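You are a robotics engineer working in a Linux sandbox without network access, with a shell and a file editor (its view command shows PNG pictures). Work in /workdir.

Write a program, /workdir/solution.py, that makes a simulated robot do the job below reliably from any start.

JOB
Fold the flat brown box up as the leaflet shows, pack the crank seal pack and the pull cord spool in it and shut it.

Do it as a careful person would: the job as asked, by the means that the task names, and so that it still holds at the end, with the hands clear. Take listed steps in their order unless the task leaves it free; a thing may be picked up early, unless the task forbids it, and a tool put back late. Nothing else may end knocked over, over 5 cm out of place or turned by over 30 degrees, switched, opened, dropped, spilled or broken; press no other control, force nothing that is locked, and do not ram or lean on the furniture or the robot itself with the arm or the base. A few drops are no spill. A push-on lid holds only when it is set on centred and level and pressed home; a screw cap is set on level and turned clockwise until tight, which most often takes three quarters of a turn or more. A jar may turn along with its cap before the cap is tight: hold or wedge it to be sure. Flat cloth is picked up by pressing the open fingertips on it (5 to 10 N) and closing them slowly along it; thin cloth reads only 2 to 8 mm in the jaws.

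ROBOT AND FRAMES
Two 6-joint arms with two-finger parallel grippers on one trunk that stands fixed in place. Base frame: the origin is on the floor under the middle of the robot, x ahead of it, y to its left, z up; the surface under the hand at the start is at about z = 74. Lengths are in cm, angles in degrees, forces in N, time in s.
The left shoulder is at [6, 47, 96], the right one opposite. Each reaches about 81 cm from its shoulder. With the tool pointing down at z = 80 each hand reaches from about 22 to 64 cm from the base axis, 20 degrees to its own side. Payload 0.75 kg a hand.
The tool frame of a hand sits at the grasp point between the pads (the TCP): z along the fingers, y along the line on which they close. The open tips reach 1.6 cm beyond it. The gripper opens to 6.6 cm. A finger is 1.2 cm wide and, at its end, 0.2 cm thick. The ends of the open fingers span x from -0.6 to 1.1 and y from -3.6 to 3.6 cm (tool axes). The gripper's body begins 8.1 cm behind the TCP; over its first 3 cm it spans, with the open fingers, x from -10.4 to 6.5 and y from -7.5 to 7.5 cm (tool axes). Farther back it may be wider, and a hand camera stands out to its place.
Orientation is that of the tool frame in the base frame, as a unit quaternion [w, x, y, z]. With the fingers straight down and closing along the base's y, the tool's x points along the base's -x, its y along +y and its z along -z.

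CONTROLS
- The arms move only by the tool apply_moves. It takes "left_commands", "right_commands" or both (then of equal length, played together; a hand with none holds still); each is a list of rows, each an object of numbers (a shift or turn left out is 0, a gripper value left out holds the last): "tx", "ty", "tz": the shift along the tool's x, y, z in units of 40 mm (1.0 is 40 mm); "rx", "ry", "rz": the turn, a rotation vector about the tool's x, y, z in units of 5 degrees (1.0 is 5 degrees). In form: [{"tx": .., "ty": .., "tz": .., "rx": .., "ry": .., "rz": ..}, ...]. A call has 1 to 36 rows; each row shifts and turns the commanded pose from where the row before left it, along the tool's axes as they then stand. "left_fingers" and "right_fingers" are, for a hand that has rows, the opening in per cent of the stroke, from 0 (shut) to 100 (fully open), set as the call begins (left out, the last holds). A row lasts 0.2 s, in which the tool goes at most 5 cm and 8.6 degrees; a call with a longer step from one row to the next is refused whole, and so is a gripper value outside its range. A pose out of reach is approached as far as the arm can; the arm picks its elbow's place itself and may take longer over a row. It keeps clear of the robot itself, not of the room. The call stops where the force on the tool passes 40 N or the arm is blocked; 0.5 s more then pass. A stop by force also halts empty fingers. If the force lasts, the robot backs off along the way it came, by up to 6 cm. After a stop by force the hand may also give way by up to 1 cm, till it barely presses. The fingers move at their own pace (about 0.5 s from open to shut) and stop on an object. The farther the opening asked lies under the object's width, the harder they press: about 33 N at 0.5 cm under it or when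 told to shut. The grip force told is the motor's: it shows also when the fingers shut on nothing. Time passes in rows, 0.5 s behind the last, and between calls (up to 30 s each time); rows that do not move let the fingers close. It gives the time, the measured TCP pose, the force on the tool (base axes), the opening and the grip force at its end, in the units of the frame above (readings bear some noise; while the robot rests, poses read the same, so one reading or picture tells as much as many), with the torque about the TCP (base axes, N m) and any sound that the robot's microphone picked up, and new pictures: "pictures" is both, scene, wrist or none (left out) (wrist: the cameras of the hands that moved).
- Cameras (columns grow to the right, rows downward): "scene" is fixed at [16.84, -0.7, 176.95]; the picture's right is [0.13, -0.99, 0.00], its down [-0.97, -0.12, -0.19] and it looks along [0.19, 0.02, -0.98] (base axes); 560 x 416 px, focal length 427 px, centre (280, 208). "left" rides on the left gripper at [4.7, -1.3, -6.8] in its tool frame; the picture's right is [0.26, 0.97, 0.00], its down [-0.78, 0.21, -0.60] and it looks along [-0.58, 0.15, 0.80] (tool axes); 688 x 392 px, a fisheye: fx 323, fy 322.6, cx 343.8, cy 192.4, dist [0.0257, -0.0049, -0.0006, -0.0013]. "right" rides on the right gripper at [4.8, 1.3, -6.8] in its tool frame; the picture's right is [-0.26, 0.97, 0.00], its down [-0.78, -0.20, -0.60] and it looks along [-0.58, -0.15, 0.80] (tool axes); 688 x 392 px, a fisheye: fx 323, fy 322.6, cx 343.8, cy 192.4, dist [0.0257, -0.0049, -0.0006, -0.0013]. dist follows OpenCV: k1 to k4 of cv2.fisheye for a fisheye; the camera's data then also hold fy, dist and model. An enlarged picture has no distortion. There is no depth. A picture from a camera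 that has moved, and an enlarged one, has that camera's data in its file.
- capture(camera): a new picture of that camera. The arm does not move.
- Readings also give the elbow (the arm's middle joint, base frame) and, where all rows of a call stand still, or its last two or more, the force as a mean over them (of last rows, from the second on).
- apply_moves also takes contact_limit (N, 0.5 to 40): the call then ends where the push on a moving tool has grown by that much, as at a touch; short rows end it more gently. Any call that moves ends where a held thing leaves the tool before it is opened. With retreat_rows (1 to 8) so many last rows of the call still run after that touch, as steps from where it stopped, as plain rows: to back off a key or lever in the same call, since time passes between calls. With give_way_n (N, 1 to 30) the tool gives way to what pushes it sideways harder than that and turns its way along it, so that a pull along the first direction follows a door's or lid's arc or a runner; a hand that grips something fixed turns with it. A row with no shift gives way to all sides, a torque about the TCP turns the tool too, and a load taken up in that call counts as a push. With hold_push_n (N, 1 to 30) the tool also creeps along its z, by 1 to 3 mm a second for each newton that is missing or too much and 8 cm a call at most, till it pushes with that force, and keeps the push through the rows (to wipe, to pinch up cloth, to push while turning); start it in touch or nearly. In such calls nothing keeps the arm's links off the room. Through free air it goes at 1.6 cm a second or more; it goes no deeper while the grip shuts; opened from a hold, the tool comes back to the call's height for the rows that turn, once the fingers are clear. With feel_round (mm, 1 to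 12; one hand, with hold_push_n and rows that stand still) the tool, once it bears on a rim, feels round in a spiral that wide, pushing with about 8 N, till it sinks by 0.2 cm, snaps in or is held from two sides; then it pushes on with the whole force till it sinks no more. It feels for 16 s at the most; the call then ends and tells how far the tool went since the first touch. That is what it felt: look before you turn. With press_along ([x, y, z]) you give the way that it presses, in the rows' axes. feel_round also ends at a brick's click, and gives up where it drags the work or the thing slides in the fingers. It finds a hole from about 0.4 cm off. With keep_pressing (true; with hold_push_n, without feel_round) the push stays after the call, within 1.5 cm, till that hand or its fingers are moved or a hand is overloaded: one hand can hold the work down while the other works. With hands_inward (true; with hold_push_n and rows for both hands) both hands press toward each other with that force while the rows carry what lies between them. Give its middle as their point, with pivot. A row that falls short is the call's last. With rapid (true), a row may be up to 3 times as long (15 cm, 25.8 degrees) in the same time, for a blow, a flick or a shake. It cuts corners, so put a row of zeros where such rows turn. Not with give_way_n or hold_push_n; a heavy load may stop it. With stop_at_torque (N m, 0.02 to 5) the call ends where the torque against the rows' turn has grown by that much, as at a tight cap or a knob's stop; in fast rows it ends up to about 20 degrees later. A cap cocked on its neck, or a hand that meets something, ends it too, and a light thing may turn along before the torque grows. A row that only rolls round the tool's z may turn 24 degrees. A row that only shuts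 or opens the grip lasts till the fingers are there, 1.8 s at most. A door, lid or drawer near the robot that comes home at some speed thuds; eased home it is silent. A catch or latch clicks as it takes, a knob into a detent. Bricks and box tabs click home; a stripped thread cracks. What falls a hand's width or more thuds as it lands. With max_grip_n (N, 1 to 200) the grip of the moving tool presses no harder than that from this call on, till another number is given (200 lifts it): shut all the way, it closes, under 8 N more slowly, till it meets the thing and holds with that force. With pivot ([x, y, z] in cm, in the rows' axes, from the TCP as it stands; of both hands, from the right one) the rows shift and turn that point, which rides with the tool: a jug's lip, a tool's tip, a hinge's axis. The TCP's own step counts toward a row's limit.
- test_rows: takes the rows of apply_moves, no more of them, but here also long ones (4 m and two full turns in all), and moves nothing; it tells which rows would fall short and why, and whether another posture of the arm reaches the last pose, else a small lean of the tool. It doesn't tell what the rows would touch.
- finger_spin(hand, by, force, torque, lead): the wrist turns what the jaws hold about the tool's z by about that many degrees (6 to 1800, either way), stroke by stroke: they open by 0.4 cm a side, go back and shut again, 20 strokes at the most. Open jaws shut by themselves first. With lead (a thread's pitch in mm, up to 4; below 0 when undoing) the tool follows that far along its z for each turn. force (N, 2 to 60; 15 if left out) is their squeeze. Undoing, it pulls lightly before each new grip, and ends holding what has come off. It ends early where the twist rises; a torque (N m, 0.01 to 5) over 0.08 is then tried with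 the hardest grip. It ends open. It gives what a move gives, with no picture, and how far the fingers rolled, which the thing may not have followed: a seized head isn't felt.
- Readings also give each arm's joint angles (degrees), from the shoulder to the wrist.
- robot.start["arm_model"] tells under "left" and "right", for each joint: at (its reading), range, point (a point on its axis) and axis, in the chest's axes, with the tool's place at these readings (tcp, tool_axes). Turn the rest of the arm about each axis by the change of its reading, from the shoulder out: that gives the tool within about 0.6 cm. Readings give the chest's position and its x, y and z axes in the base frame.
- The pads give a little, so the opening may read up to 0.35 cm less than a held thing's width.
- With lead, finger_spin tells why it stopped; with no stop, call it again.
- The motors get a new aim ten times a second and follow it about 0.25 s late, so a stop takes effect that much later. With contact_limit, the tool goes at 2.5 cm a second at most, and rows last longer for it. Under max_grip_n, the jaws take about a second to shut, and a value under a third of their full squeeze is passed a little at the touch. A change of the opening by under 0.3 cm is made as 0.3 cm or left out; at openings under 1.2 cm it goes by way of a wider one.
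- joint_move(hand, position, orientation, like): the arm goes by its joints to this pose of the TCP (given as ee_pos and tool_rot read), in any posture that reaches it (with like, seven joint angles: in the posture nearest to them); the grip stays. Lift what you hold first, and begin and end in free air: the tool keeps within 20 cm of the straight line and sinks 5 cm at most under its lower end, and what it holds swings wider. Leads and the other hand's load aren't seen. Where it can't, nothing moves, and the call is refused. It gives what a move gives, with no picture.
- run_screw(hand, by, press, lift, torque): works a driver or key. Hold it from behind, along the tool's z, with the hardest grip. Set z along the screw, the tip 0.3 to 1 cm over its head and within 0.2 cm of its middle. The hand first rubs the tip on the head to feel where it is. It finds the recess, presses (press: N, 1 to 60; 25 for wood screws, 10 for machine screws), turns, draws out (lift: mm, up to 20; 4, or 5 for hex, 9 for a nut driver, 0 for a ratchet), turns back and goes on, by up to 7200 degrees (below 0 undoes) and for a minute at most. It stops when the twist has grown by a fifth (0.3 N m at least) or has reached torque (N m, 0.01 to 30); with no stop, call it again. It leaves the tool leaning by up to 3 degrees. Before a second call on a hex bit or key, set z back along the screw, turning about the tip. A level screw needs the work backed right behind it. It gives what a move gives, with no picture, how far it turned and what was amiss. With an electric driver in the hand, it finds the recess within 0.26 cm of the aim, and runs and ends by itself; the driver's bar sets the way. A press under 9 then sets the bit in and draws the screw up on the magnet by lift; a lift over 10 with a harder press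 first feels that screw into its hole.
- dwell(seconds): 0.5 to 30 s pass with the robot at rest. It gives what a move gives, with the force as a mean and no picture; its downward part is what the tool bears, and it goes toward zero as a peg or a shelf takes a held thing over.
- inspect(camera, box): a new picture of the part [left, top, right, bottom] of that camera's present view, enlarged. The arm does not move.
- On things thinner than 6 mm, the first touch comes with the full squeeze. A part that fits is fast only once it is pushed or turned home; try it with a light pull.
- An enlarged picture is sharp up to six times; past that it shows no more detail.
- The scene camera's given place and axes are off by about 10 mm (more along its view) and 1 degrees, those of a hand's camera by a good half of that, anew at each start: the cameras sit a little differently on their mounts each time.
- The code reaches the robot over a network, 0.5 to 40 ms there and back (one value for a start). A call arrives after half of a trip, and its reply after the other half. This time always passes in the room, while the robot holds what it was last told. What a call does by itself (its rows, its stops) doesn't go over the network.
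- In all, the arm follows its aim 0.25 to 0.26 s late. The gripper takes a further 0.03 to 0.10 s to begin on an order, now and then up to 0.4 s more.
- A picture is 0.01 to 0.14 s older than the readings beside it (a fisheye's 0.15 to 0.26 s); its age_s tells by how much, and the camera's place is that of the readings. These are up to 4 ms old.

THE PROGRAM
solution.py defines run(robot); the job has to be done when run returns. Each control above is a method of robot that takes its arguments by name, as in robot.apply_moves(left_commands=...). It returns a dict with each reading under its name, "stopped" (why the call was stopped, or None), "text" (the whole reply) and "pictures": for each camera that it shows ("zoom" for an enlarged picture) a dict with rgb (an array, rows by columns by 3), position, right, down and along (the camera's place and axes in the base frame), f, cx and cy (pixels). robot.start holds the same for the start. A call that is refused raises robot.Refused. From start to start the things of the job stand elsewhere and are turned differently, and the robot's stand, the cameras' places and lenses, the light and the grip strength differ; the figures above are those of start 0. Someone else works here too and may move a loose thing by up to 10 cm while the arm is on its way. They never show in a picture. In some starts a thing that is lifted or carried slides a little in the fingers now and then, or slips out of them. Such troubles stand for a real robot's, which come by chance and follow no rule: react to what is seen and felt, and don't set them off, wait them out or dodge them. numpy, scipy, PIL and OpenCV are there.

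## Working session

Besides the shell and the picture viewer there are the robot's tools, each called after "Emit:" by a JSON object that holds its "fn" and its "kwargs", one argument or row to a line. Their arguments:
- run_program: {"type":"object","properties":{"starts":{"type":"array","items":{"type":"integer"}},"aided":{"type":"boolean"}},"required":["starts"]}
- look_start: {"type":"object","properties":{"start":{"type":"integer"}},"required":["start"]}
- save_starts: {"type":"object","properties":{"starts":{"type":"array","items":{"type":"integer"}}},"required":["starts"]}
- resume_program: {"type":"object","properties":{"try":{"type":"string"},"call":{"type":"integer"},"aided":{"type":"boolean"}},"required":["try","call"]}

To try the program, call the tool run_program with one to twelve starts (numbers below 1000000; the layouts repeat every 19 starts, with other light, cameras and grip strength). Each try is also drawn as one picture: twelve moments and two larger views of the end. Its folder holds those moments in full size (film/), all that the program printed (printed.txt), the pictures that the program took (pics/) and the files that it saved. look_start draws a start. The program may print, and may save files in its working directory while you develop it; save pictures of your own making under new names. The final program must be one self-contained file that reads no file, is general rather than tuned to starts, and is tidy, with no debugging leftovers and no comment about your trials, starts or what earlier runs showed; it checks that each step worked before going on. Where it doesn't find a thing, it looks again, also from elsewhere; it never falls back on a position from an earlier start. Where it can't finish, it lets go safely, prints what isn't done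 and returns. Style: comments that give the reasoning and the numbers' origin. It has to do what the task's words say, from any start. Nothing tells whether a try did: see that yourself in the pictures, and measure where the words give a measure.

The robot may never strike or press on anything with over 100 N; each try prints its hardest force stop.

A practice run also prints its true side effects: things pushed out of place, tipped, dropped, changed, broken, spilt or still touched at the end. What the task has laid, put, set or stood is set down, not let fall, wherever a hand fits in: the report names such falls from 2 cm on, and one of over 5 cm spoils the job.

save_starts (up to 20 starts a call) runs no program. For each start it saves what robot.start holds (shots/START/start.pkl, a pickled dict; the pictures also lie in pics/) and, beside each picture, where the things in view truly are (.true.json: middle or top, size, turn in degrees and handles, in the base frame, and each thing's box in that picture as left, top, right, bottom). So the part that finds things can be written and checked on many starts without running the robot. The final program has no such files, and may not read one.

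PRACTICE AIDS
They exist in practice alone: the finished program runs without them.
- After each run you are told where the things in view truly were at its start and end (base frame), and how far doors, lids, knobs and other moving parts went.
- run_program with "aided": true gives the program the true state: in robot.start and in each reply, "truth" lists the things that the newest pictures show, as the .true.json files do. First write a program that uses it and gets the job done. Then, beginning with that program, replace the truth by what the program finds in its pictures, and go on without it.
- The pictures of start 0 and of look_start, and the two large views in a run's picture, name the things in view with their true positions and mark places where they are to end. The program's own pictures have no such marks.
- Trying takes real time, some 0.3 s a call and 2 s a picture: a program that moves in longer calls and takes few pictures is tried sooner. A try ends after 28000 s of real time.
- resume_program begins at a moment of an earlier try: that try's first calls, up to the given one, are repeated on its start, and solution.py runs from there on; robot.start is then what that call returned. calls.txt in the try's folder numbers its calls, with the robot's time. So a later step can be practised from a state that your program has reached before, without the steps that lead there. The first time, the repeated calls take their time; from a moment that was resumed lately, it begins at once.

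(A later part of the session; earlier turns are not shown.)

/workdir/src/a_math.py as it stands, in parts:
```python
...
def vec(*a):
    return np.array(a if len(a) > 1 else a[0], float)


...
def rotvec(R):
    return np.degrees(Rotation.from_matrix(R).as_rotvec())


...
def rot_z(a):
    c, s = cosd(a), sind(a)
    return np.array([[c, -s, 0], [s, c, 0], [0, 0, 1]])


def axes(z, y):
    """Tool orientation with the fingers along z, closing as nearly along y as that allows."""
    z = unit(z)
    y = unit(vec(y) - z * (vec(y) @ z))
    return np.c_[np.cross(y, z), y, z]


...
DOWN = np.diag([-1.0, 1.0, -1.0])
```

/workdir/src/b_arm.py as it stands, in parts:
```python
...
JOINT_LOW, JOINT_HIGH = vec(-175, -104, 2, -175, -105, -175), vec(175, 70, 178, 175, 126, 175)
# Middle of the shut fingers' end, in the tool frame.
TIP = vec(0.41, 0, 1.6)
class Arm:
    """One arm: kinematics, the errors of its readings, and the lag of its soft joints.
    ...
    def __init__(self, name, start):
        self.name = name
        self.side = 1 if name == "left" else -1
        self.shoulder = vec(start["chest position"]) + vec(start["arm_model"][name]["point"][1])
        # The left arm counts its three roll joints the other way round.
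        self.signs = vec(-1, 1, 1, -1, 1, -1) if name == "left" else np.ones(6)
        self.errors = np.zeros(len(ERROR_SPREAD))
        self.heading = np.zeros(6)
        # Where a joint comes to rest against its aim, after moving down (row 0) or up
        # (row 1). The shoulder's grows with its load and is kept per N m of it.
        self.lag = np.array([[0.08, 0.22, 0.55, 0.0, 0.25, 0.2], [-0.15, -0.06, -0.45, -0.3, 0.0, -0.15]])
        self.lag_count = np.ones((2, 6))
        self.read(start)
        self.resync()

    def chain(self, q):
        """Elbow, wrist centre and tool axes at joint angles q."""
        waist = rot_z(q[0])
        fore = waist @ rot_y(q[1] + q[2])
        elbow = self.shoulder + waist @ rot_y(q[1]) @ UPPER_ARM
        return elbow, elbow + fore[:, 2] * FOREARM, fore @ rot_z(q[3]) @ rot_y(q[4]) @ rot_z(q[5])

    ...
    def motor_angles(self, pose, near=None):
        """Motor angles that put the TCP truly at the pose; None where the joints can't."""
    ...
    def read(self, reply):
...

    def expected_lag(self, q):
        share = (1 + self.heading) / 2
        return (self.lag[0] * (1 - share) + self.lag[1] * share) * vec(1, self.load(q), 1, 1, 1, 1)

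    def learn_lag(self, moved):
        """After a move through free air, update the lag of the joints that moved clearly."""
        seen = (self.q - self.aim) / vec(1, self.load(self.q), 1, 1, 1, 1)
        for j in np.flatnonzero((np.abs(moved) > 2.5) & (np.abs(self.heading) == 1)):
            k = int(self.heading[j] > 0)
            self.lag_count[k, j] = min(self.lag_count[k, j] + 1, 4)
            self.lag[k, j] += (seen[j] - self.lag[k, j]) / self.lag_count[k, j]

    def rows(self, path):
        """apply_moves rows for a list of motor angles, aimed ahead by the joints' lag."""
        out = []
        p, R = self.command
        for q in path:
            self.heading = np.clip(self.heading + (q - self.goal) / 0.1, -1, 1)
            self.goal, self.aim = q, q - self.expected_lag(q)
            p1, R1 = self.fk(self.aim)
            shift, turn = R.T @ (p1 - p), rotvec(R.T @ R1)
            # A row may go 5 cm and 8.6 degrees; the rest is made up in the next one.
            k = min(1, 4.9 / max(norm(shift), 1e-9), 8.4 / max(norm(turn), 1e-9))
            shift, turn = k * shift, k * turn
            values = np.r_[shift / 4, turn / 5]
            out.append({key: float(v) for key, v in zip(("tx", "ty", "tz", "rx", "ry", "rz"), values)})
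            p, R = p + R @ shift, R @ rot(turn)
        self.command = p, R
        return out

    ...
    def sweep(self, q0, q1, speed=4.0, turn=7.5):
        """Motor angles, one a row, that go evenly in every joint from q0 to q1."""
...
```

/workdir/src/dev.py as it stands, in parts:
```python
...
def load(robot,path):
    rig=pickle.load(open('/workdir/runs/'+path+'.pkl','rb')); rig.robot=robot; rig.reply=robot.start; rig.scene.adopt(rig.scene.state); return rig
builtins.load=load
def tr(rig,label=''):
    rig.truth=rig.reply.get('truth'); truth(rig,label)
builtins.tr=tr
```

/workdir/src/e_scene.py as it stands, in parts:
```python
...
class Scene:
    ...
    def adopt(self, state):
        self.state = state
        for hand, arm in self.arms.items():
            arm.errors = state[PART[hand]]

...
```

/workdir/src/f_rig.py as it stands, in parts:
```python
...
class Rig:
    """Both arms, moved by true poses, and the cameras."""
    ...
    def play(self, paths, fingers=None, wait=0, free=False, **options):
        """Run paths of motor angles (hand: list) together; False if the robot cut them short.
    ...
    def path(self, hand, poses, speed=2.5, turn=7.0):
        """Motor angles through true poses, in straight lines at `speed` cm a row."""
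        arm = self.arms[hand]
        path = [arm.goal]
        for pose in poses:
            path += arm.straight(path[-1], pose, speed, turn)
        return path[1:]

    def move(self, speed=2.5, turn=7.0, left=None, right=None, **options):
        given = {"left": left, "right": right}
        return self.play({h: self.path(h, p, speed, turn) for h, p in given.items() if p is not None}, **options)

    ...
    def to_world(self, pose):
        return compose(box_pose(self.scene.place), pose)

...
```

```bash
cd /workdir; cat > dev/dyn.py <<'E'
import sys,json,pickle,numpy as np
sys.path.insert(0,'/workdir/src')
import dev
from f_rig import *
st=pickle.load(open('/workdir/shots/1/start.pkl','rb'))
ARM={h:Arm(h,st) for h in HANDS}
def J(a,q):
    p,R=a.fk(q); return np.array([np.r_[(a.fk(q+e*1e-3)[0]-p)/100/np.radians(1e-3),rotvec(a.fk(q+e*1e-3)[1]@R.T)/1e-3] for e in np.eye(6)]).T
def rd(run,h):
    D=[json.loads(l) for l in open(f'/workdir/runs/{run}/dyn.jsonl')]; D=[d for d in D if d['h']==h]
    for d in D:
        for k in('aim','goal','q','F','T'): d[k]=np.array(d[k])
        d['tau']=J(ARM[h],d['q']).T@np.r_[d['F'],d['T']]; d['e']=d['q']-d['aim']; d['load']=ARM[h].load(d['q'])
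    return D
if __name__=='__main__':
    D=rd(sys.argv[1],sys.argv[2]); p=D[0]['aim']
    for d in D[:int(sys.argv[3])]:
        print(d['n'],'%.1f'%(d['aim'][0]-p[0]),'e',d['e'],'tau',d['tau'],'%.1f'%d['load']); p=d['aim']
E
python3 dev/dyn.py 009_start1 left 39; python3 dev/dyn.py 009_start8 right 20
```

```text
2 0.0 e [-0.25 -0.77 -0.53 -0.14  0.31 -0.38] tau [-0.32 -1.07 -0.99 -0.07 -0.16  0.04] 8.0
3 2.5 e [-0.06 -0.78  0.66 -0.68 -0.38  0.31] tau [-0.02  1.28  2.99 -0.12  1.57 -0.02] 8.2
4 0.0 e [ 0.06 -0.66  0.44 -0.68 -0.27  0.43] tau [-0.12  1.07  2.76 -0.18  1.53 -0.03] 8.2
5 -2.5 e [ 0.26  1.4  -0.35 -0.22  0.21  0.29] tau [ 0.21 -0.34 -2.99  0.14 -1.99  0.03] 8.1
6 0.0 e [ 0.25  1.33 -0.33 -0.22  0.21  0.28] tau [-0.02  0.44 -1.67  0.06 -1.36  0.06] 8.1
7 0.3 e [-0.05  1.03  0.02 -0.52 -0.09 -0.02] tau [ 0.05  0.91 -0.37 -0.01 -0.65 -0.01] 8.1
8 0.3 e [ 0.02  0.76  0.2  -0.54 -0.22 -0.11] tau [-0.14  0.77  0.3  -0.1  -0.23 -0.03] 8.1
9 0.4 e [-0.14  0.32  0.47 -0.37 -0.28  0.13] tau [-0.25  1.29  2.1  -0.13  0.89 -0.  ] 8.1
10 0.5 e [ 0.01 -0.16  0.43 -0.77 -0.22  0.22] tau [ 0.1   1.24  2.33 -0.    1.09  0.01] 8.1
11 0.5 e [-0.05 -0.66  0.46 -0.71 -0.27  0.03] tau [ 0.04  0.91  2.58 -0.04  1.44 -0.05] 8.2
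12 0.5 e [-0.16 -0.79  0.62 -0.37 -0.51 -0.32] tau [-0.32  1.1   2.74 -0.2   1.46 -0.01] 8.2
13 1.0 e [-0.14 -0.86  0.65 -0.8  -0.48  0.11] tau [-0.02  1.1   2.89 -0.11  1.61 -0.03] 8.3
14 -0.3 e [ 0.16 -0.5   0.08 -0.5   0.07  0.42] tau [ 0.15  0.92  2.87 -0.06  1.67 -0.02] 8.3
15 -0.3 e [ 0.25 -0.18 -0.27 -0.39  0.41  0.59] tau [ 0.48 -0.04  0.51  0.25  0.46  0.04] 8.3
16 -0.4 e [ 0.16  0.23 -0.29 -0.11  0.09  0.51] tau [ 0.04 -1.21 -2.12  0.11 -0.95  0.02] 8.3
17 -0.5 e [ 0.36  0.75 -0.54 -0.4   0.39  0.45] tau [ 0.34 -0.46 -2.    0.21 -1.18  0.01] 8.3
18 -0.5 e [ 0.15  1.18 -0.55 -0.33  0.45  0.39] tau [-0.05 -0.42 -2.38  0.06 -1.5  -0.02] 8.2
19 -0.5 e [ 0.16  1.4  -0.3  -0.12  0.08  0.5 ] tau [-0.01  0.29 -2.31  0.08 -1.8   0.06] 8.2
20 -1.0 e [ 0.35  1.52 -0.45 -0.45  0.38  0.52] tau [-0.24  0.07 -2.29 -0.03 -1.64  0.03] 8.1
21 0.5 e [ 0.09  1.03 -0.87  0.05  0.91  0.53] tau [ 0.55  0.31 -1.62 -0.17 -0.85 -0.01] 5.1
22 2.5 e [ 0.07 -1.07  0.76 -1.01 -0.21  0.79] tau [-0.64  0.28  1.88  0.17  0.81 -0.  ] 5.2
23 0.0 e [ 0.21 -0.96  0.53 -0.88  0.1   0.91] tau [-0.28  0.23  1.94  0.21  0.79 -0.05] 5.2
24 -2.5 e [ 0.18  0.93 -0.39 -0.31  0.12  0.43] tau [ 0.28  0.07 -1.84 -0.28 -0.84 -0.03] 5.1
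25 0.0 e [ 0.17  0.86 -0.37 -0.31  0.12  0.42] tau [ 0.41  0.58 -0.73 -0.03 -0.61  0.  ] 5.1
26 0.3 e [-0.1   0.58 -0.1  -0.62 -0.09  0.24] tau [ 0.25  0.48 -0.41  0.04 -0.45  0.03] 5.1
27 0.3 e [-0.01  0.22  0.26 -0.52  0.02  0.23] tau [-0.58  1.02  1.51  0.08  0.4  -0.06] 5.1
28 0.4 e [-0.11 -0.17  0.23 -0.23  0.2  -0.05] tau [-0.63  1.05  2.15  0.21  0.69 -0.02] 5.1
29 0.5 e [-0.1  -0.66  0.42 -0.76 -0.14  0.38] tau [-0.48  0.29  1.65  0.13  0.72 -0.07] 5.1
30 0.5 e [ 0.06 -0.96  0.62 -1.01 -0.06  0.67] tau [-0.76  0.44  2.31  0.21  1.   -0.02] 5.2
31 0.5 e [ 0.01 -0.89  0.26 -0.34  0.31  0.19] tau [-0.55  0.4   2.24  0.24  0.93 -0.02] 5.2
32 1.0 e [-0.01 -0.83  0.39 -0.61  0.23  0.23] tau [-0.9   0.55  2.36  0.15  1.06 -0.04] 5.3
33 -0.3 e [ 0.4  -0.46  0.04 -0.69  0.62  0.81] tau [-0.33  0.3   1.11  0.16  0.55  0.01] 5.3
34 -0.3 e [ 0.4  -0.15 -0.28 -0.6   0.63  0.88] tau [ 0.01 -0.46 -1.07 -0.15 -0.21  0.04] 5.3
35 -0.4 e [ 0.5   0.23 -0.6  -0.32  0.8   0.79] tau [ 0.51 -0.09 -1.5  -0.09 -0.67  0.05] 5.3
36 -0.5 e [ 0.37  0.69 -0.55 -0.4   0.54  0.67] tau [ 0.58 -0.15 -1.91 -0.13 -0.88  0.06] 5.3
37 -0.5 e [ 0.27  0.93 -0.56 -0.08  0.4   0.56] tau [ 0.54  0.14 -2.03 -0.17 -1.02  0.03] 5.3
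38 -0.5 e [ 0.42  1.13 -0.72 -0.56  0.67  0.81] tau [ 0.63 -0.1  -2.17 -0.2  -0.99  0.03] 5.2
39 -1.0 e [ 0.38  1.05 -0.6  -0.35  0.59  0.75] tau [ 0.28 -0.04 -2.1  -0.23 -0.91  0.06] 5.1
40 -13.1 e [ 0.41 -1.01  0.68 -1.34  0.31  1.14] tau [ 0.56  0.57  2.16 -0.09  1.19 -0.  ] 6.1
2 0.0 e [ 0.15 -0.47 -0.62  0.1   0.38  0.25] tau [ 0.09 -1.19 -1.04 -0.03 -0.13 -0.05] 8.0
3 2.5 e [-0.14 -0.57  0.62  0.06 -0.57 -0.4 ] tau [ 0.18  0.31  2.43 -0.06  1.6  -0.07] 8.2
4 0.0 e [-0.11 -0.36  0.21  0.06 -0.19 -0.37] tau [-0.34  0.5   2.6  -0.31  1.67 -0.04] 8.2
5 -2.5 e [ 0.04  1.76 -0.48  0.72  0.3  -0.17] tau [-0.37 -0.46 -2.99 -0.07 -1.96  0.02] 8.2
6 0.0 e [-0.04  1.66 -0.35  0.72  0.22 -0.21] tau [-0.07  0.03 -2.41  0.06 -1.71  0.02] 8.1
7 0.3 e [-0.23  1.36 -0.01  0.38 -0.17 -0.49] tau [-0.33 -0.46 -2.45 -0.08 -1.51 -0.03] 8.1
8 0.3 e [-0.13  1.04  0.32  0.09 -0.48 -0.4 ] tau [-0.22  0.79 -0.09 -0.1  -0.51 -0.01] 8.1
9 0.4 e [-0.17  0.63  0.61  0.2  -0.4  -0.3 ] tau [ 0.15  1.57  2.02 -0.05  0.71 -0.03] 8.1
10 0.5 e [-0.14  0.14  0.31  0.03  0.02 -0.37] tau [ 0.4   1.17  2.35  0.03  1.14 -0.07] 8.2
11 0.5 e [-0.22 -0.36  0.31  0.05  0.05 -0.14] tau [-0.09  0.83  2.54 -0.13  1.45 -0.03] 8.2
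12 0.5 e [-0.23 -0.86  0.76  0.06 -0.41 -0.38] tau [ 0.16  0.62  2.22 -0.04  1.32 -0.01] 8.2
13 1.0 e [-0.11 -0.47  0.31 -0.15 -0.1  -0.31] tau [ 0.1   0.74  2.44 -0.1   1.41 -0.02] 8.3
14 -0.3 e [ 0.08 -0.16 -0.05  0.46  0.2   0.  ] tau [0.45 0.93 2.21 0.16 1.37 0.02] 8.3
15 -0.3 e [ 0.19  0.14 -0.36  0.16  0.48  0.14] tau [-0.43  0.64  1.02 -0.16  0.56 -0.01] 8.3
16 -0.4 e [ 0.15  0.53 -0.75  0.31  0.71  0.13] tau [-0.38 -0.69 -1.01 -0.06 -0.36  0.06] 8.3
17 -0.5 e [ 0.07  1.06 -0.95  0.43  0.6   0.2 ] tau [ 0.04 -1.1  -2.34  0.15 -1.21  0.  ] 8.3
18 -0.5 e [ 0.15  1.54 -0.58  0.18  0.35  0.01] tau [ 0.06 -0.23 -2.45  0.13 -1.66  0.03] 8.3
19 -0.5 e [ 0.18  1.66 -0.41  0.3   0.07  0.25] tau [-0.23 -0.17 -2.57 -0.01 -1.77  0.03] 8.2
20 -1.0 e [ 0.05  1.54 -0.22  0.68  0.03 -0.1 ] tau [-0.02 -0.13 -2.52  0.07 -1.74  0.03] 8.1
21 -0.5 e [ 0.14  0.87 -0.13  0.05  0.01  0.03] tau [-0.5   0.18 -1.84  0.17 -0.89 -0.01] 5.1
```

```bash
cd /workdir; cat > solution.py <<'E'
import sys
sys.path.insert(0,'/workdir/src')
import dev
from f_rig import *
def run(robot):
    rig=Rig(robot); rng=np.random.default_rng(1)
    for a in rig.arms.values(): a.lag[:]=0
    for k in range(22):
        P={}
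        for h,a in rig.arms.items():
            s=a.side
            while True:
                x,y,z,lx,ly,ro=rng.uniform((25,15,87,-15,-15,-90),(40,26,93,35,50,60))
                q=a.motor_angles((vec(x,s*y,z),rot((-s*ly,-lx,0))@rot_z(s*ro)@DOWN))
                if q is not None and q[4]>20 and abs(q[3])<90 and abs(q[5])<150: break
            P[h]=a.sweep(a.goal,q)
        rig.play(P,wait=1)
        d={h:rng.choice([-1,1],6)*vec(1.5,3,2.5,3,3,3) for h in HANDS}
        for s in (1,-1):
            rig.play({h:[a.goal+s*d[h]*f for f in (.25,.5,.75,1)] for h,a in rig.arms.items()},wait=1)
E
```

```text
(no output)
```

Emit:
{"fn": "run_program", "kwargs": {
  "starts": [1,4,9,12]
}}

```text
start 1: the program ran to its end; ended at 136 s after 66 calls; force stops 0; side effects: none; picture: runs/010_start1/film.png
truly, at the start (base frame, cm): flat brown box middle [32.0, 11.5, 74.1], turned 2.0 degrees; crank seal pack middle [30.2, -30.9, 74.9], turned -1.0 degrees; flat brown box inside top [32.0, 11.6, 74.3], turned 2.0 degrees; pull cord spool middle [34.4, -18.1, 75.0], turned -73.0 degrees; flat brown box front wall middle [32.4, 0.9, 74.1], turned to -0.0 degrees (shut 90.0, open 0.0); flat brown box wall top middle [32.4, -2.3, 74.1], turned to -0.0 degrees (shut 90.0, open 0.0); flat brown box left front ear middle [20.8, 0.9, 74.1], turned to -0.0 degrees (shut 90.0, open 0.0); flat brown box left side middle [20.5, 11.1, 74.1], turned to -0.0 degrees (shut 90.0, open 0.0); flat brown box inner wall middle [32.5, -5.5, 74.1], turned to -0.0 degrees (shut 90.0, open 0.0); flat brown box right front ear middle [43.9, 1.5, 74.1], turned to -0.0 degrees (shut 90.0, open 0.0); flat brown box right side middle [43.6, 11.8, 74.1], turned to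 -0.0 degrees (shut 90.0, open 0.0); flat brown box back wall middle [31.7, 22.0, 74.1], turned to -0.0 degrees (shut 90.0, open 0.0); flat brown box left back ear middle [20.2, 21.4, 74.1], turned to 0.0 degrees (shut 90.0, open 0.0); flat brown box right back ear middle [43.3, 22.1, 74.1], turned to 0.0 degrees (shut 90.0, open 0.0); flat brown box lid middle [31.4, 32.1, 74.1], turned to 0.0 degrees (shut 90.0, open 0.0); flat brown box left lid wing middle [21.0, 32.1, 74.1], turned to 0.0 degrees (shut 90.0, open 0.0)
truly, at the end (base frame, cm): flat brown box middle [32.0, 11.5, 74.1], turned 2.0 degrees; crank seal pack middle [30.2, -30.9, 74.9], turned -1.0 degrees; flat brown box inside top [32.0, 11.6, 74.3], turned 2.0 degrees; pull cord spool middle [34.4, -18.1, 75.0], turned -73.0 degrees; flat brown box back wall middle [31.7, 22.0, 74.1], turned to -0.0 degrees (shut 90.0, open 0.0); flat brown box left back ear middle [20.2, 21.4, 74.1], turned to 0.0 degrees (shut 90.0, open 0.0); flat brown box left side middle [20.5, 11.1, 74.1], turned to -0.0 degrees (shut 90.0, open 0.0); flat brown box lid middle [31.4, 32.1, 74.1], turned to 0.0 degrees (shut 90.0, open 0.0); flat brown box left lid wing middle [21.0, 32.1, 74.1], turned to 0.0 degrees (shut 90.0, open 0.0); flat brown box right back ear middle [43.3, 22.1, 74.1], turned to 0.0 degrees (shut 90.0, open 0.0); flat brown box right side middle [43.6, 11.8, 74.1], turned to -0.0 degrees (shut 90.0, open 0.0); flat brown box left front ear middle [20.8, 0.9, 74.1], turned to -0.0 degrees (shut 90.0, open 0.0); flat brown box front wall middle [32.4, 0.9, 74.1], turned to -0.0 degrees (shut 90.0, open 0.0); flat brown box inner wall middle [32.5, -5.5, 74.1], turned to -0.0 degrees (shut 90.0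, open 0.0); flat brown box right lid wing middle [41.8, 32.7, 74.1], turned to 0.0 degrees (shut 90.0, open 0.0); flat brown box wall top middle [32.4, -2.3, 74.1], turned to -0.0 degrees (shut 90.0, open 0.0)
truly, parts that move: flat brown box front wall turns from 90 (shut) to 0 (open) degrees: -0 at the start, -0 to -0 on the way, -0 at the end; flat brown box wall top turns from 90 (shut) to 0 (open) degrees: -0 at the start, -0 to -0 on the way, -0 at the end; flat brown box left front ear turns from 90 (shut) to 0 (open) degrees: -0 at the start, -0 to -0 on the way, -0 at the end; flat brown box left side turns from 90 (shut) to 0 (open) degrees: -0 at the start, -0 to -0 on the way, -0 at the end; flat brown box inner wall turns from 90 (shut) to 0 (open) degrees: -0 at the start, -0 to -0 on the way, -0 at the end; flat brown box right front ear turns from 90 (shut) to 0 (open) degrees: -0 at the start, -0 to -0 on the way, -0 at the end; flat brown box right side turns from 90 (shut) to 0 (open) degrees: -0 at the start, -0 to -0 on the way, -0 at the end; flat brown box back wall turns from 90 (shut) to 0 (open) degrees: -0 at the start, -0 to -0 on the way, -0 at the end

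start 4: the program ran to its end; ended at 136 s after 66 calls; force stops 0; side effects: none; picture: runs/010_start4/film.png
truly, at the start (base frame, cm): flat brown box middle [33.0, 7.2, 74.1], turned 9.0 degrees; crank seal pack middle [44.0, -25.8, 74.9], turned 48.0 degrees; flat brown box inside top [33.0, 7.4, 74.3], turned 9.0 degrees; pull cord spool middle [31.3, -23.2, 75.0], turned 32.0 degrees; flat brown box inner wall middle [35.8, -9.6, 74.1], turned to -0.0 degrees (shut 90.0, open 0.0); flat brown box wall top middle [35.3, -6.4, 74.1], turned to -0.0 degrees (shut 90.0, open 0.0); flat brown box front wall middle [34.7, -3.2, 74.1], turned to -0.0 degrees (shut 90.0, open 0.0); flat brown box left front ear middle [23.3, -4.8, 74.1], turned to -0.0 degrees (shut 90.0, open 0.0); flat brown box right front ear middle [46.1, -1.0, 74.1], turned to -0.0 degrees (shut 90.0, open 0.0); flat brown box back wall middle [31.3, 17.7, 74.1], turned to -0.0 degrees (shut 90.0, open 0.0); flat brown box right side middle [44.4, 9.1, 74.1], turned to -0.0 degrees (shut 90.0, open 0.0); flat brown box right back ear middle [42.8, 19.2, 74.1], turned to 0.0 degrees (shut 90.0, open 0.0); flat brown box left side middle [21.6, 5.4, 74.1], turned to -0.0 degrees (shut 90.0, open 0.0); flat brown box left back ear middle [20.0, 15.5, 74.1], turned to 0.0 degrees (shut 90.0, open 0.0); flat brown box lid middle [29.7, 27.6, 74.1], turned to 0.0 degrees (shut 90.0, open 0.0); flat brown box right lid wing middle [39.9, 29.6, 74.1], turned to 0.0 degrees (shut 90.0, open 0.0)
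truly, at the end (base frame, cm): flat brown box middle [33.0, 7.2, 74.1], turned 9.0 degrees; crank seal pack middle [44.0, -25.8, 74.9], turned 48.0 degrees; flat brown box inside top [33.0, 7.4, 74.3], turned 9.0 degrees; pull cord spool middle [31.3, -23.2, 75.0], turned 32.0 degrees; flat brown box back wall middle [31.3, 17.7, 74.1], turned to -0.0 degrees (shut 90.0, open 0.0); flat brown box left back ear middle [20.0, 15.5, 74.1], turned to 0.0 degrees (shut 90.0, open 0.0); flat brown box lid middle [29.7, 27.6, 74.1], turned to 0.0 degrees (shut 90.0, open 0.0); flat brown box left lid wing middle [19.4, 26.2, 74.1], turned to 0.0 degrees (shut 90.0, open 0.0); flat brown box left side middle [21.6, 5.4, 74.1], turned to -0.0 degrees (shut 90.0, open 0.0); flat brown box right back ear middle [42.8, 19.2, 74.1], turned to 0.0 degrees (shut 90.0, open 0.0); flat brown box right lid wing middle [39.9, 29.6, 74.1], turned to 0.0 degrees (shut 90.0, open 0.0); flat brown box inner wall middle [35.8, -9.6, 74.1], turned to -0.0 degrees (shut 90.0, open 0.0); flat brown box lid flap middle [28.1, 37.0, 74.1], turned to 0.0 degrees (shut 90.0, open 0.0); flat brown box left front ear middle [23.3, -4.8, 74.1], turned to -0.0 degrees (shut 90.0, open 0.0); flat brown box wall top middle [35.3, -6.4, 74.1], turned to -0.0 degrees (shut 90.0, open 0.0); flat brown box right side middle [44.4, 9.1, 74.1], turned to -0.0 degrees (shut 90.0, open 0.0)
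truly, parts that move: flat brown box inner wall turns from 90 (shut) to 0 (open) degrees: -0 at the start, -0 to -0 on the way, -0 at the end; flat brown box wall top turns from 90 (shut) to 0 (open) degrees: -0 at the start, -0 to -0 on the way, -0 at the end; flat brown box front wall turns from 90 (shut) to 0 (open) degrees: -0 at the start, -0 to -0 on the way, -0 at the end; flat brown box left front ear turns from 90 (shut) to 0 (open) degrees: -0 at the start, -0 to -0 on the way, -0 at the end; flat brown box right front ear turns from 90 (shut) to 0 (open) degrees: -0 at the start, -0 to -0 on the way, -0 at the end; flat brown box back wall turns from 90 (shut) to 0 (open) degrees: -0 at the start, -0 to -0 on the way, -0 at the end; flat brown box right side turns from 90 (shut) to 0 (open) degrees: -0 at the start, -0 to -0 on the way, -0 at the end; flat brown box right back ear turns from 90 (shut) to 0 (open) degrees: 0 at the start, 0 to 0 on the way, 0 at the end

start 9: the program ran to its end; ended at 135 s after 66 calls; force stops 0; side effects: none; picture: runs/010_start9/film.png
truly, at the start (base frame, cm): flat brown box middle [34.0, -1.9, 74.1], turned -17.0 degrees; crank seal pack middle [52.0, -24.9, 74.9], turned -6.0 degrees; flat brown box inside top [34.0, -1.7, 74.3], turned -17.0 degrees; pull cord spool middle [25.4, -29.8, 75.0], turned -65.0 degrees; flat brown box left side middle [22.9, 1.4, 74.1], turned to -0.0 degrees (shut 90.0, open 0.0); flat brown box left back ear middle [25.8, 11.3, 74.1], turned to 0.0 degrees (shut 90.0, open 0.0); flat brown box back wall middle [37.0, 8.3, 74.1], turned to -0.0 degrees (shut 90.0, open 0.0); flat brown box left front ear middle [20.0, -8.4, 74.1], turned to -0.0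 degrees (shut 90.0, open 0.0); flat brown box front wall middle [30.9, -12.0, 74.1], turned to -0.0 degrees (shut 90.0, open 0.0); flat brown box wall top middle [30.0, -15.1, 74.1], turned to -0.0 degrees (shut 90.0, open 0.0); flat brown box right side middle [45.1, -5.2, 74.1], turned to -0.0 degrees (shut 90.0, open 0.0); flat brown box inner wall middle [29.1, -18.2, 74.1], turned to -0.0 degrees (shut 90.0, open 0.0); flat brown box right back ear middle [48.0, 4.6, 74.1], turned to 0.0 degrees (shut 90.0, open 0.0); flat brown box right front ear middle [42.1, -15.0, 74.1], turned to -0.0 degrees (shut 90.0, open 0.0); flat brown box lid middle [39.9, 17.9, 74.1], turned to 0.0 degrees (shut 90.0, open 0.0); flat brown box left lid wing middle [30.0, 21.2, 74.1], turned to 0.0 degrees (shut 90.0, open 0.0)
truly, at the end (base frame, cm): flat brown box middle [34.0, -1.9, 74.1], turned -17.0 degrees; crank seal pack middle [52.0, -24.9, 74.9], turned -6.0 degrees; flat brown box inside top [34.0, -1.7, 74.3], turned -17.0 degrees; pull cord spool middle [25.4, -29.8, 75.0], turned -65.0 degrees; flat brown box left lid wing middle [30.0, 21.2, 74.1], turned to 0.0 degrees (shut 90.0, open 0.0); flat brown box left back ear middle [25.8, 11.3, 74.1], turned to 0.0 degrees (shut 90.0, open 0.0); flat brown box inner wall middle [29.1, -18.2, 74.1], turned to -0.0 degrees (shut 90.0, open 0.0); flat brown box wall top middle [30.0, -15.1, 74.1], turned to -0.0 degrees (shut 90.0, open 0.0); flat brown box lid middle [39.9, 17.9, 74.1], turned to 0.0 degrees (shut 90.0, open 0.0); flat brown box front wall middle [30.9, -12.0, 74.1], turned to -0.0 degrees (shut 90.0, open 0.0); flat brown box back wall middle [37.0, 8.3, 74.1], turned to -0.0 degrees (shut 90.0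, open 0.0); flat brown box left side middle [22.9, 1.4, 74.1], turned to -0.0 degrees (shut 90.0, open 0.0); flat brown box right front ear middle [42.1, -15.0, 74.1], turned to -0.0 degrees (shut 90.0, open 0.0); flat brown box lid flap middle [42.6, 27.1, 74.1], turned to 0.0 degrees (shut 90.0, open 0.0); flat brown box left front ear middle [20.0, -8.4, 74.1], turned to -0.0 degrees (shut 90.0, open 0.0); flat brown box right lid wing middle [50.0, 15.2, 74.1], turned to 0.0 degrees (shut 90.0, open 0.0)
truly, parts that move: flat brown box left side turns from 90 (shut) to 0 (open) degrees: -0 at the start, -0 to -0 on the way, -0 at the end; flat brown box left back ear turns from 90 (shut) to 0 (open) degrees: 0 at the start, 0 to 0 on the way, 0 at the end; flat brown box back wall turns from 90 (shut) to 0 (open) degrees: -0 at the start, -0 to -0 on the way, -0 at the end; flat brown box left front ear turns from 90 (shut) to 0 (open) degrees: -0 at the start, -0 to -0 on the way, -0 at the end; flat brown box front wall turns from 90 (shut) to 0 (open) degrees: -0 at the start, -0 to -0 on the way, -0 at the end; flat brown box wall top turns from 90 (shut) to 0 (open) degrees: -0 at the start, -0 to -0 on the way, -0 at the end; flat brown box right side turns from 90 (shut) to 0 (open) degrees: -0 at the start, -0 to -0 on the way, -0 at the end; flat brown box inner wall turns from 90 (shut) to 0 (open) degrees: -0 at the start, -0 to -0 on the way, -0 at the end

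start 12: the program ran to its end; ended at 136 s after 66 calls; force stops 0; side effects: none; picture: runs/010_start12/film.png
truly, at the start (base frame, cm): flat brown box middle [38.0, 4.9, 74.1], turned 31.0 degrees; crank seal pack middle [41.0, -20.0, 74.9], turned -10.0 degrees; flat brown box inside top [37.9, 5.0, 74.3], turned 31.0 degrees; pull cord spool middle [46.1, -29.5, 75.0], turned -60.0 degrees; flat brown box left side middle [28.1, -1.1, 74.1], turned to -0.0 degrees (shut 90.0, open 0.0); flat brown box left back ear middle [22.8, 7.7, 74.1], turned to 0.0 degrees (shut 90.0, open 0.0); flat brown box back wall middle [32.5, 14.0, 74.1], turned to -0.0 degrees (shut 90.0, open 0.0); flat brown box left front ear middle [33.4, -9.9, 74.1], turned to -0.0 degrees (shut 90.0, open 0.0); flat brown box inner wall middle [46.8, -9.7, 74.1], turned to -0.0 degrees (shut 90.0, open 0.0); flat brown box front wall middle [43.4, -4.2, 74.1], turned to -0.0 degrees (shut 90.0, open 0.0); flat brown box wall top middle [45.1, -6.9, 74.1], turned to -0.0 degrees (shut 90.0, open 0.0); flat brown box left lid wing middle [18.3, 17.5, 74.1], turned to 0.0 degrees (shut 90.0, open 0.0); flat brown box lid middle [27.4, 22.6, 74.1], turned to -0.0 degrees (shut 90.0, open 0.0); flat brown box right side middle [47.9, 10.9, 74.1], turned to -0.0 degrees (shut 90.0, open 0.0); flat brown box right back ear middle [42.6, 19.6, 74.1], turned to 0.0 degrees (shut 90.0, open 0.0); flat brown box right front ear middle [53.2, 2.1, 74.1], turned to -0.0 degrees (shut 90.0, open 0.0)
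truly, at the end (base frame, cm): flat brown box middle [38.0, 4.9, 74.1], turned 31.0 degrees; crank seal pack middle [41.0, -20.0, 74.9], turned -10.0 degrees; flat brown box inside top [37.9, 5.0, 74.3], turned 31.0 degrees; pull cord spool middle [46.1, -29.5, 75.0], turned -60.0 degrees; flat brown box lid middle [27.4, 22.6, 74.1], turned to -0.0 degrees (shut 90.0, open 0.0); flat brown box back wall middle [32.5, 14.0, 74.1], turned to -0.0 degrees (shut 90.0, open 0.0); flat brown box left lid wing middle [18.3, 17.5, 74.1], turned to 0.0 degrees (shut 90.0, open 0.0); flat brown box left back ear middle [22.8, 7.7, 74.1], turned to 0.0 degrees (shut 90.0, open 0.0); flat brown box lid flap middle [22.4, 30.8, 74.1], turned to 0.0 degrees (shut 90.0, open 0.0); flat brown box right lid wing middle [36.1, 28.2, 74.1], turned to 0.0 degrees (shut 90.0, open 0.0); flat brown box right back ear middle [42.6, 19.6, 74.1], turned to 0.0 degrees (shut 90.0, open 0.0); flat brown box left front ear middle [33.4, -9.9, 74.1], turned to -0.0 degrees (shut 90.0, open 0.0); flat brown box left side middle [28.1, -1.1, 74.1], turned to -0.0 degrees (shut 90.0, open 0.0); flat brown box right side middle [47.9, 10.9, 74.1], turned to -0.0 degrees (shut 90.0, open 0.0); flat brown box inner wall middle [46.8, -9.7, 74.1], turned to -0.0 degrees (shut 90.0, open 0.0); flat brown box wall top middle [45.1, -6.9, 74.1], turned to -0.0 degrees (shut 90.0, open 0.0)
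truly, parts that move: flat brown box left side turns from 90 (shut) to 0 (open) degrees: -0 at the start, -0 to -0 on the way, -0 at the end; flat brown box left back ear turns from 90 (shut) to 0 (open) degrees: 0 at the start, 0 to 0 on the way, 0 at the end; flat brown box back wall turns from 90 (shut) to 0 (open) degrees: -0 at the start, -0 to -0 on the way, -0 at the end; flat brown box left front ear turns from 90 (shut) to 0 (open) degrees: -0 at the start, -0 to -0 on the way, -0 at the end; flat brown box inner wall turns from 90 (shut) to 0 (open) degrees: -0 at the start, -0 to -0 on the way, -0 at the end; flat brown box front wall turns from 90 (shut) to 0 (open) degrees: -0 at the start, -0 to -0 on the way, -0 at the end; flat brown box wall top turns from 90 (shut) to 0 (open) degrees: -0 at the start, -0 to -0 on the way, -0 at the end; flat brown box left lid wing turns from 90 (shut) to 0 (open) degrees: 0 at the start, 0 to 0 on the way, 0 at the end
```

```bash
cd /workdir; cat > dev/dyn2.py <<'E'
from dyn import *
def grav(a,q):
    elbow,wrist,R=a.chain(q); Jq=[]
    def pot(q):
        e,w,R=a.chain(q); return .098*(0.95*e[2]+1.35*w[2]+7.2*R[2,2]-0.8*R[2,0])
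    return -np.array([(pot(q+1e-3*e)-pot(q))/np.radians(1e-3) for e in np.eye(6)])
ALL=[]
for s in (1,4,9,12):
  for h in HANDS:
    D=rd(f'010_start{s}',h); a=ARM[h]
    for p,d in zip(D,D[1:]): d['dq']=d['aim']-p['aim']; d['g']=grav(a,d['q'])
    D=[d for d in D[1:]]; ALL.append((a,D))
if __name__=='__main__':
  G=np.array([d['g'] for a,D in ALL for d in D]); print(G.mean(0),G.std(0))
  for j in range(6):
    print('joint',j)
    for a,D in ALL:
        D=[d for d in D if abs(d['dq'][j])>(2.9 if j==1 else 1.4)]
        hd=np.sign([d['dq'][j] for d in D]); g=np.array([d['g'][j] for d in D]); e=np.array([d['e'][j] for d in D])
        g0={1:7,2:4}.get(j,0)
        X=np.c_[hd*0+1,-hd,g-g0,-hd*(abs(g)-g0)]; c=np.linalg.lstsq(X,e,rcond=1e-4)[0]; c2=np.linalg.lstsq(X[:,:2],e,rcond=None)[0]
        print(np.round(c,3).tolist(),'rms %.2f'%(e-X@c).std(),'| 2p %.2f'%(e-X[:,:2]@c2).std())
E
cd dev; python3 dyn2.py
```

```text
[ 0.    5.47  3.45 -0.02  0.08  0.  ] [0.   1.14 0.19 0.19 0.14 0.02]
joint 0
[0.127, 0.152, 0.0, 0.0] rms 0.14 | 2p 0.14
[-0.012, 0.129, 0.0, 0.0] rms 0.13 | 2p 0.13
[0.071, 0.121, 0.0, 0.0] rms 0.09 | 2p 0.09
[0.029, 0.107, 0.0, 0.0] rms 0.10 | 2p 0.10
[0.158, 0.127, 0.0, 0.0] rms 0.14 | 2p 0.14
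[0.015, 0.135, 0.0, 0.0] rms 0.10 | 2p 0.10
[0.172, 0.13, 0.0, 0.0] rms 0.10 | 2p 0.10
[-0.028, 0.166, 0.0, 0.0] rms 0.09 | 2p 0.09
joint 1
[0.112, 1.042, 0.117, 0.112] rms 0.13 | 2p 0.20
[0.48, 1.09, 0.171, 0.086] rms 0.15 | 2p 0.28
[0.27, 1.02, 0.192, 0.064] rms 0.11 | 2p 0.23
[0.407, 1.103, 0.144, 0.062] rms 0.10 | 2p 0.21
[-0.004, 1.061, 0.157, 0.063] rms 0.16 | 2p 0.23
[0.474, 0.99, 0.128, 0.096] rms 0.13 | 2p 0.23
[0.151, 1.071, 0.187, 0.088] rms 0.15 | 2p 0.25
[0.493, 1.082, 0.14, 0.064] rms 0.10 | 2p 0.21
joint 2
[0.041, 0.481, -0.142, 0.113] rms 0.16 | 2p 0.16
[-0.195, 0.356, -0.277, -0.048] rms 0.17 | 2p 0.18
[-0.071, 0.391, -0.167, -0.043] rms 0.14 | 2p 0.14
[-0.01, 0.32, -0.059, -0.076] rms 0.15 | 2p 0.15
[0.263, 0.341, 0.01, -0.112] rms 0.16 | 2p 0.16
[0.132, 0.278, 0.199, -0.094] rms 0.18 | 2p 0.18
[0.082, 0.417, -0.089, 0.022] rms 0.14 | 2p 0.14
[-0.25, 0.384, -0.274, 0.065] rms 0.13 | 2p 0.14
joint 3
[-0.295, 0.094, -1.316, 0.429] rms 0.26 | 2p 0.32
[-0.285, 0.182, -0.02, 0.088] rms 0.27 | 2p 0.27
[-0.137, 0.053, -0.417, 0.65] rms 0.31 | 2p 0.32
[-0.122, 0.063, -1.013, 0.45] rms 0.33 | 2p 0.39
[-0.551, 0.15, -0.978, -0.197] rms 0.32 | 2p 0.36
[-0.289, 0.188, -0.392, 0.177] rms 0.27 | 2p 0.29
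[-0.484, 0.216, -0.967, -0.592] rms 0.27 | 2p 0.32
[0.036, 0.134, -0.462, 0.223] rms 0.28 | 2p 0.29
joint 4
[0.088, 0.275, -0.05, -0.216] rms 0.19 | 2p 0.19
[0.187, 0.223, 0.643, -0.181] rms 0.16 | 2p 0.19
[0.135, 0.305, 0.426, -0.199] rms 0.18 | 2p 0.19
[0.041, 0.193, -0.139, -0.026] rms 0.22 | 2p 0.22
[0.005, 0.222, 0.545, -0.138] rms 0.21 | 2p 0.22
[0.092, 0.22, 0.372, -0.154] rms 0.22 | 2p 0.22
[0.066, 0.308, 0.227, -0.325] rms 0.21 | 2p 0.21
[0.039, 0.207, 0.333, -0.044] rms 0.17 | 2p 0.18
joint 5
[0.272, 0.121, -9.039, 2.33] rms 0.32 | 2p 0.37
[0.172, 0.292, 0.552, -4.046] rms 0.28 | 2p 0.29
[0.176, 0.283, -0.929, -6.471] rms 0.30 | 2p 0.31
[0.046, 0.237, -8.742, -2.558] rms 0.35 | 2p 0.40
[0.41, 0.156, -6.113, 6.177] rms 0.39 | 2p 0.42
[0.216, 0.294, -2.549, -2.067] rms 0.30 | 2p 0.31
[0.446, 0.313, -5.116, -8.361] rms 0.32 | 2p 0.35
[-0.049, 0.167, -1.604, 0.591] rms 0.27 | 2p 0.27
```

```bash
cd /workdir; python3 - <<'E'
s=open('src/b_arm.py').read()
a=s.index("        # Where a joint comes to rest against"); b=s.index("        self.read(start)")
s=s[:a]+"""        self.bias, self.bias_count = JOINT_BIAS.copy(), np.ones(6)
"""+s[b:]
a=s.index("    def expected_lag"); b=s.index("    def rows")
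s=s[:a]+'''    def expected_lag(self, q):
        """Where the joints come to rest against their aim, in free air."""
        extra = vec(0, self.load(q) - 7, 0, 0, 0, 0)
        return self.bias + 0.155 * extra - self.heading * (JOINT_FRICTION + 0.08 * extra)

    def learn_lag(self, moved):
        """After a move through free air, update the bias of the joints that moved clearly."""
        clear = (np.abs(moved) > 1.5) & (np.abs(self.heading) == 1)
        self.bias_count = np.minimum(self.bias_count + clear, 6)
        self.bias += clear * (self.q - self.aim - self.expected_lag(self.q)) / self.bias_count

'''+s[b:]
s=s.replace("# Middle of the shut","""# A joint stops short of its aim by its friction, and sags by a bias that differs from day to
# day (degrees, at 7 N m on the shoulder; both grow with that load, see Arm.expected_lag).
JOINT_FRICTION, JOINT_BIAS = vec(0.13, 1.06, 0.37, 0.13, 0.24, 0.2), vec(0.06, 0.3, 0, -0.27, 0.08, 0.2)
# Middle of the shut""")
open('src/b_arm.py','w').write(s)
s=open('src/dev.py').read()
s=s.replace("rig.scene.adopt(rig.scene.state); return rig","""rig.scene.adopt(rig.scene.state)
    from f_rig import JOINT_BIAS
    for a in rig.arms.values():
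        if not hasattr(a,'bias'): a.bias,a.bias_count=JOINT_BIAS.copy(),np.ones(6)
    return rig""")
open('src/dev.py','w').write(s)
E
cat > solution.py <<'E'
import sys
sys.path.insert(0,'/workdir/src')
import dev
from f_rig import *
def at(rig,tip,z,y,off=TIP):
    R=axes(z,y); return rig.to_world((vec(tip)-R@off,R))
def run(robot):
    rig=load(robot,'007_start1/cal'); L,R=rig.arms['left'],rig.arms['right']
    rig.play({'left':L.sweep(L.goal,L.motor_angles((vec(32,25,100),DOWN)))},free=True)
    for zr,yr in (((0,0.05,-1),(1,0,0)),((0.6,0.4,-1),(0,1,0))):
        p=vec(10,-24.5,0)
        rig.play({'right':R.sweep(R.goal,R.motor_angles(at(rig,p+(0,0,10),zr,yr)))},fingers={'right':0},free=True)
        rig.move(1.5,right=[at(rig,p+(0,0,1),zr,yr)],free=True)
        for z in (.5,.2,-.1,-.4,-.8,-1.2,-1.6): rig.move(.4,right=[at(rig,p+(0,0,z),zr,yr)],wait=1)
        for d in ((.4,0),(.8,0),(1.2,0),(0,0),(-.6,0),(-1.2,0),(0,0),(0,.6),(0,1.2),(0,0),(0,-.6),(0,-1.2),(0,0)): rig.move(.4,right=[at(rig,p+(*d,-1.6),zr,yr)],wait=1)
        rig.move(1.5,right=[at(rig,p+(0,0,10),zr,yr)])
E
```

```text
(no output)
```

Emit:
{"fn": "resume_program", "kwargs": {
  "try": "007_start1",
  "call": 15
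}}

```text
start 1: the program crashed; ended at 61 s after 25 calls; force stops 3, the hardest at 40 N; side effects: none; picture: runs/011_start1/film.png
truly, at the start (base frame, cm): flat brown box middle [32.0, 11.5, 74.1], turned 2.0 degrees; crank seal pack middle [30.2, -30.9, 74.9], turned -1.0 degrees; flat brown box inside top [32.0, 11.6, 74.3], turned 2.0 degrees; pull cord spool middle [34.4, -18.1, 75.0], turned -73.0 degrees; flat brown box front wall middle [32.4, 0.9, 74.1], turned to -0.0 degrees (shut 90.0, open 0.0); flat brown box wall top middle [32.4, -2.3, 74.1], turned to -0.0 degrees (shut 90.0, open 0.0); flat brown box left front ear middle [20.8, 0.9, 74.1], turned to -0.0 degrees (shut 90.0, open 0.0); flat brown box left side middle [20.5, 11.1, 74.1], turned to -0.0 degrees (shut 90.0, open 0.0); flat brown box inner wall middle [32.5, -5.5, 74.1], turned to -0.0 degrees (shut 90.0, open 0.0); flat brown box right front ear middle [43.9, 1.5, 74.1], turned to -0.0 degrees (shut 90.0, open 0.0); flat brown box right side middle [43.6, 11.8, 74.1], turned to -0.0 degrees (shut 90.0, open 0.0); flat brown box back wall middle [31.7, 22.0, 74.1], turned to -0.0 degrees (shut 90.0, open 0.0); flat brown box left back ear middle [20.2, 21.4, 74.1], turned to 0.0 degrees (shut 90.0, open 0.0); flat brown box right back ear middle [43.3, 22.1, 74.1], turned to 0.0 degrees (shut 90.0, open 0.0); flat brown box lid middle [31.4, 32.1, 74.1], turned to 0.0 degrees (shut 90.0, open 0.0); flat brown box left lid wing middle [21.0, 32.1, 74.1], turned to 0.0 degrees (shut 90.0, open 0.0)
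truly, at the end (base frame, cm): flat brown box middle [32.0, 11.5, 74.1], turned 2.0 degrees; crank seal pack middle [30.2, -30.9, 74.9], turned -1.0 degrees; flat brown box inside top [32.0, 11.6, 74.3], turned 2.0 degrees; pull cord spool middle [34.4, -18.1, 75.0], turned -73.0 degrees; flat brown box inner wall middle [32.5, -5.5, 74.1], turned to -0.0 degrees (shut 90.0, open 0.0); flat brown box wall top middle [32.4, -2.3, 74.1], turned to -0.0 degrees (shut 90.0, open 0.0); flat brown box right front ear middle [43.9, 1.5, 74.1], turned to -0.0 degrees (shut 90.0, open 0.0); flat brown box front wall middle [32.4, 0.9, 74.1], turned to -0.0 degrees (shut 90.0, open 0.0); flat brown box back wall middle [31.7, 22.0, 74.1], turned to -0.0 degrees (shut 90.0, open 0.0); flat brown box lid middle [31.4, 32.1, 74.1], turned to 0.0 degrees (shut 90.0, open 0.0); flat brown box right side middle [43.6, 11.8, 74.1], turned to -0.0 degrees (shut 90.0, open 0.0); flat brown box left front ear middle [20.8, 0.9, 74.1], turned to -0.0 degrees (shut 90.0, open 0.0); flat brown box right back ear middle [43.3, 22.1, 74.1], turned to 0.0 degrees (shut 90.0, open 0.0); flat brown box right lid wing middle [41.8, 32.7, 74.1], turned to 0.0 degrees (shut 90.0, open 0.0); flat brown box left back ear middle [20.2, 21.4, 74.1], turned to 0.0 degrees (shut 90.0, open 0.0); flat brown box left lid wing middle [21.0, 32.1, 74.1], turned to 0.0 degrees (shut 90.0, open 0.0)
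truly, parts that move: flat brown box front wall turns from 90 (shut) to 0 (open) degrees: -0 at the start, -0 to -0 on the way, -0 at the end; flat brown box wall top turns from 90 (shut) to 0 (open) degrees: -0 at the start, -0 to -0 on the way, -0 at the end; flat brown box left front ear turns from 90 (shut) to 0 (open) degrees: -0 at the start, -0 to -0 on the way, -0 at the end; flat brown box left side turns from 90 (shut) to 0 (open) degrees: -0 at the start, -0 to -0 on the way, -0 at the end; flat brown box inner wall turns from 90 (shut) to 0 (open) degrees: -0 at the start, -0 to -0 on the way, -0 at the end; flat brown box right front ear turns from 90 (shut) to 0 (open) degrees: -0 at the start, -0 to -0 on the way, -0 at the end; flat brown box right side turns from 90 (shut) to 0 (open) degrees: -0 at the start, -0 to -0 on the way, -0 at the end; flat brown box back wall turns from 90 (shut) to 0 (open) degrees: -0 at the start, -0 to -0 on the way, -0 at the end
Traceback (most recent call last):
  File "solution.py", line 13, in run
    rig.move(1.5,right=[at(rig,p+(0,0,1),zr,yr)],free=True)
    ~~~~~~~~^^^^^^^^^^^^^^^^^^^^^^^^^^^^^^^^^^^^^^^^^^^^^^^
  File "/workdir/src/f_rig.py", line 54, in move
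    return self.play({h: self.path(h, p, speed, turn) for h, p in given.items() if p is not None}, **options)
                         ~~~~~~~~~^^^^^^^^^^^^^^^^^^^
  File "/workdir/src/f_rig.py", line 49, in path
    path += arm.straight(path[-1], pose, speed, turn)
            ~~~~~~~~~~~~^^^^^^^^^^^^^^^^^^^^^^^^^^^^^
  File "/workdir/src/b_arm.py", line 158, in straight
    raise Trouble(f"the {self.name} hand cannot reach {np.round(pose[0], 1)}")
a_math.Trouble: the right hand cannot reach [ 42.5 -13.2  76.5]
```

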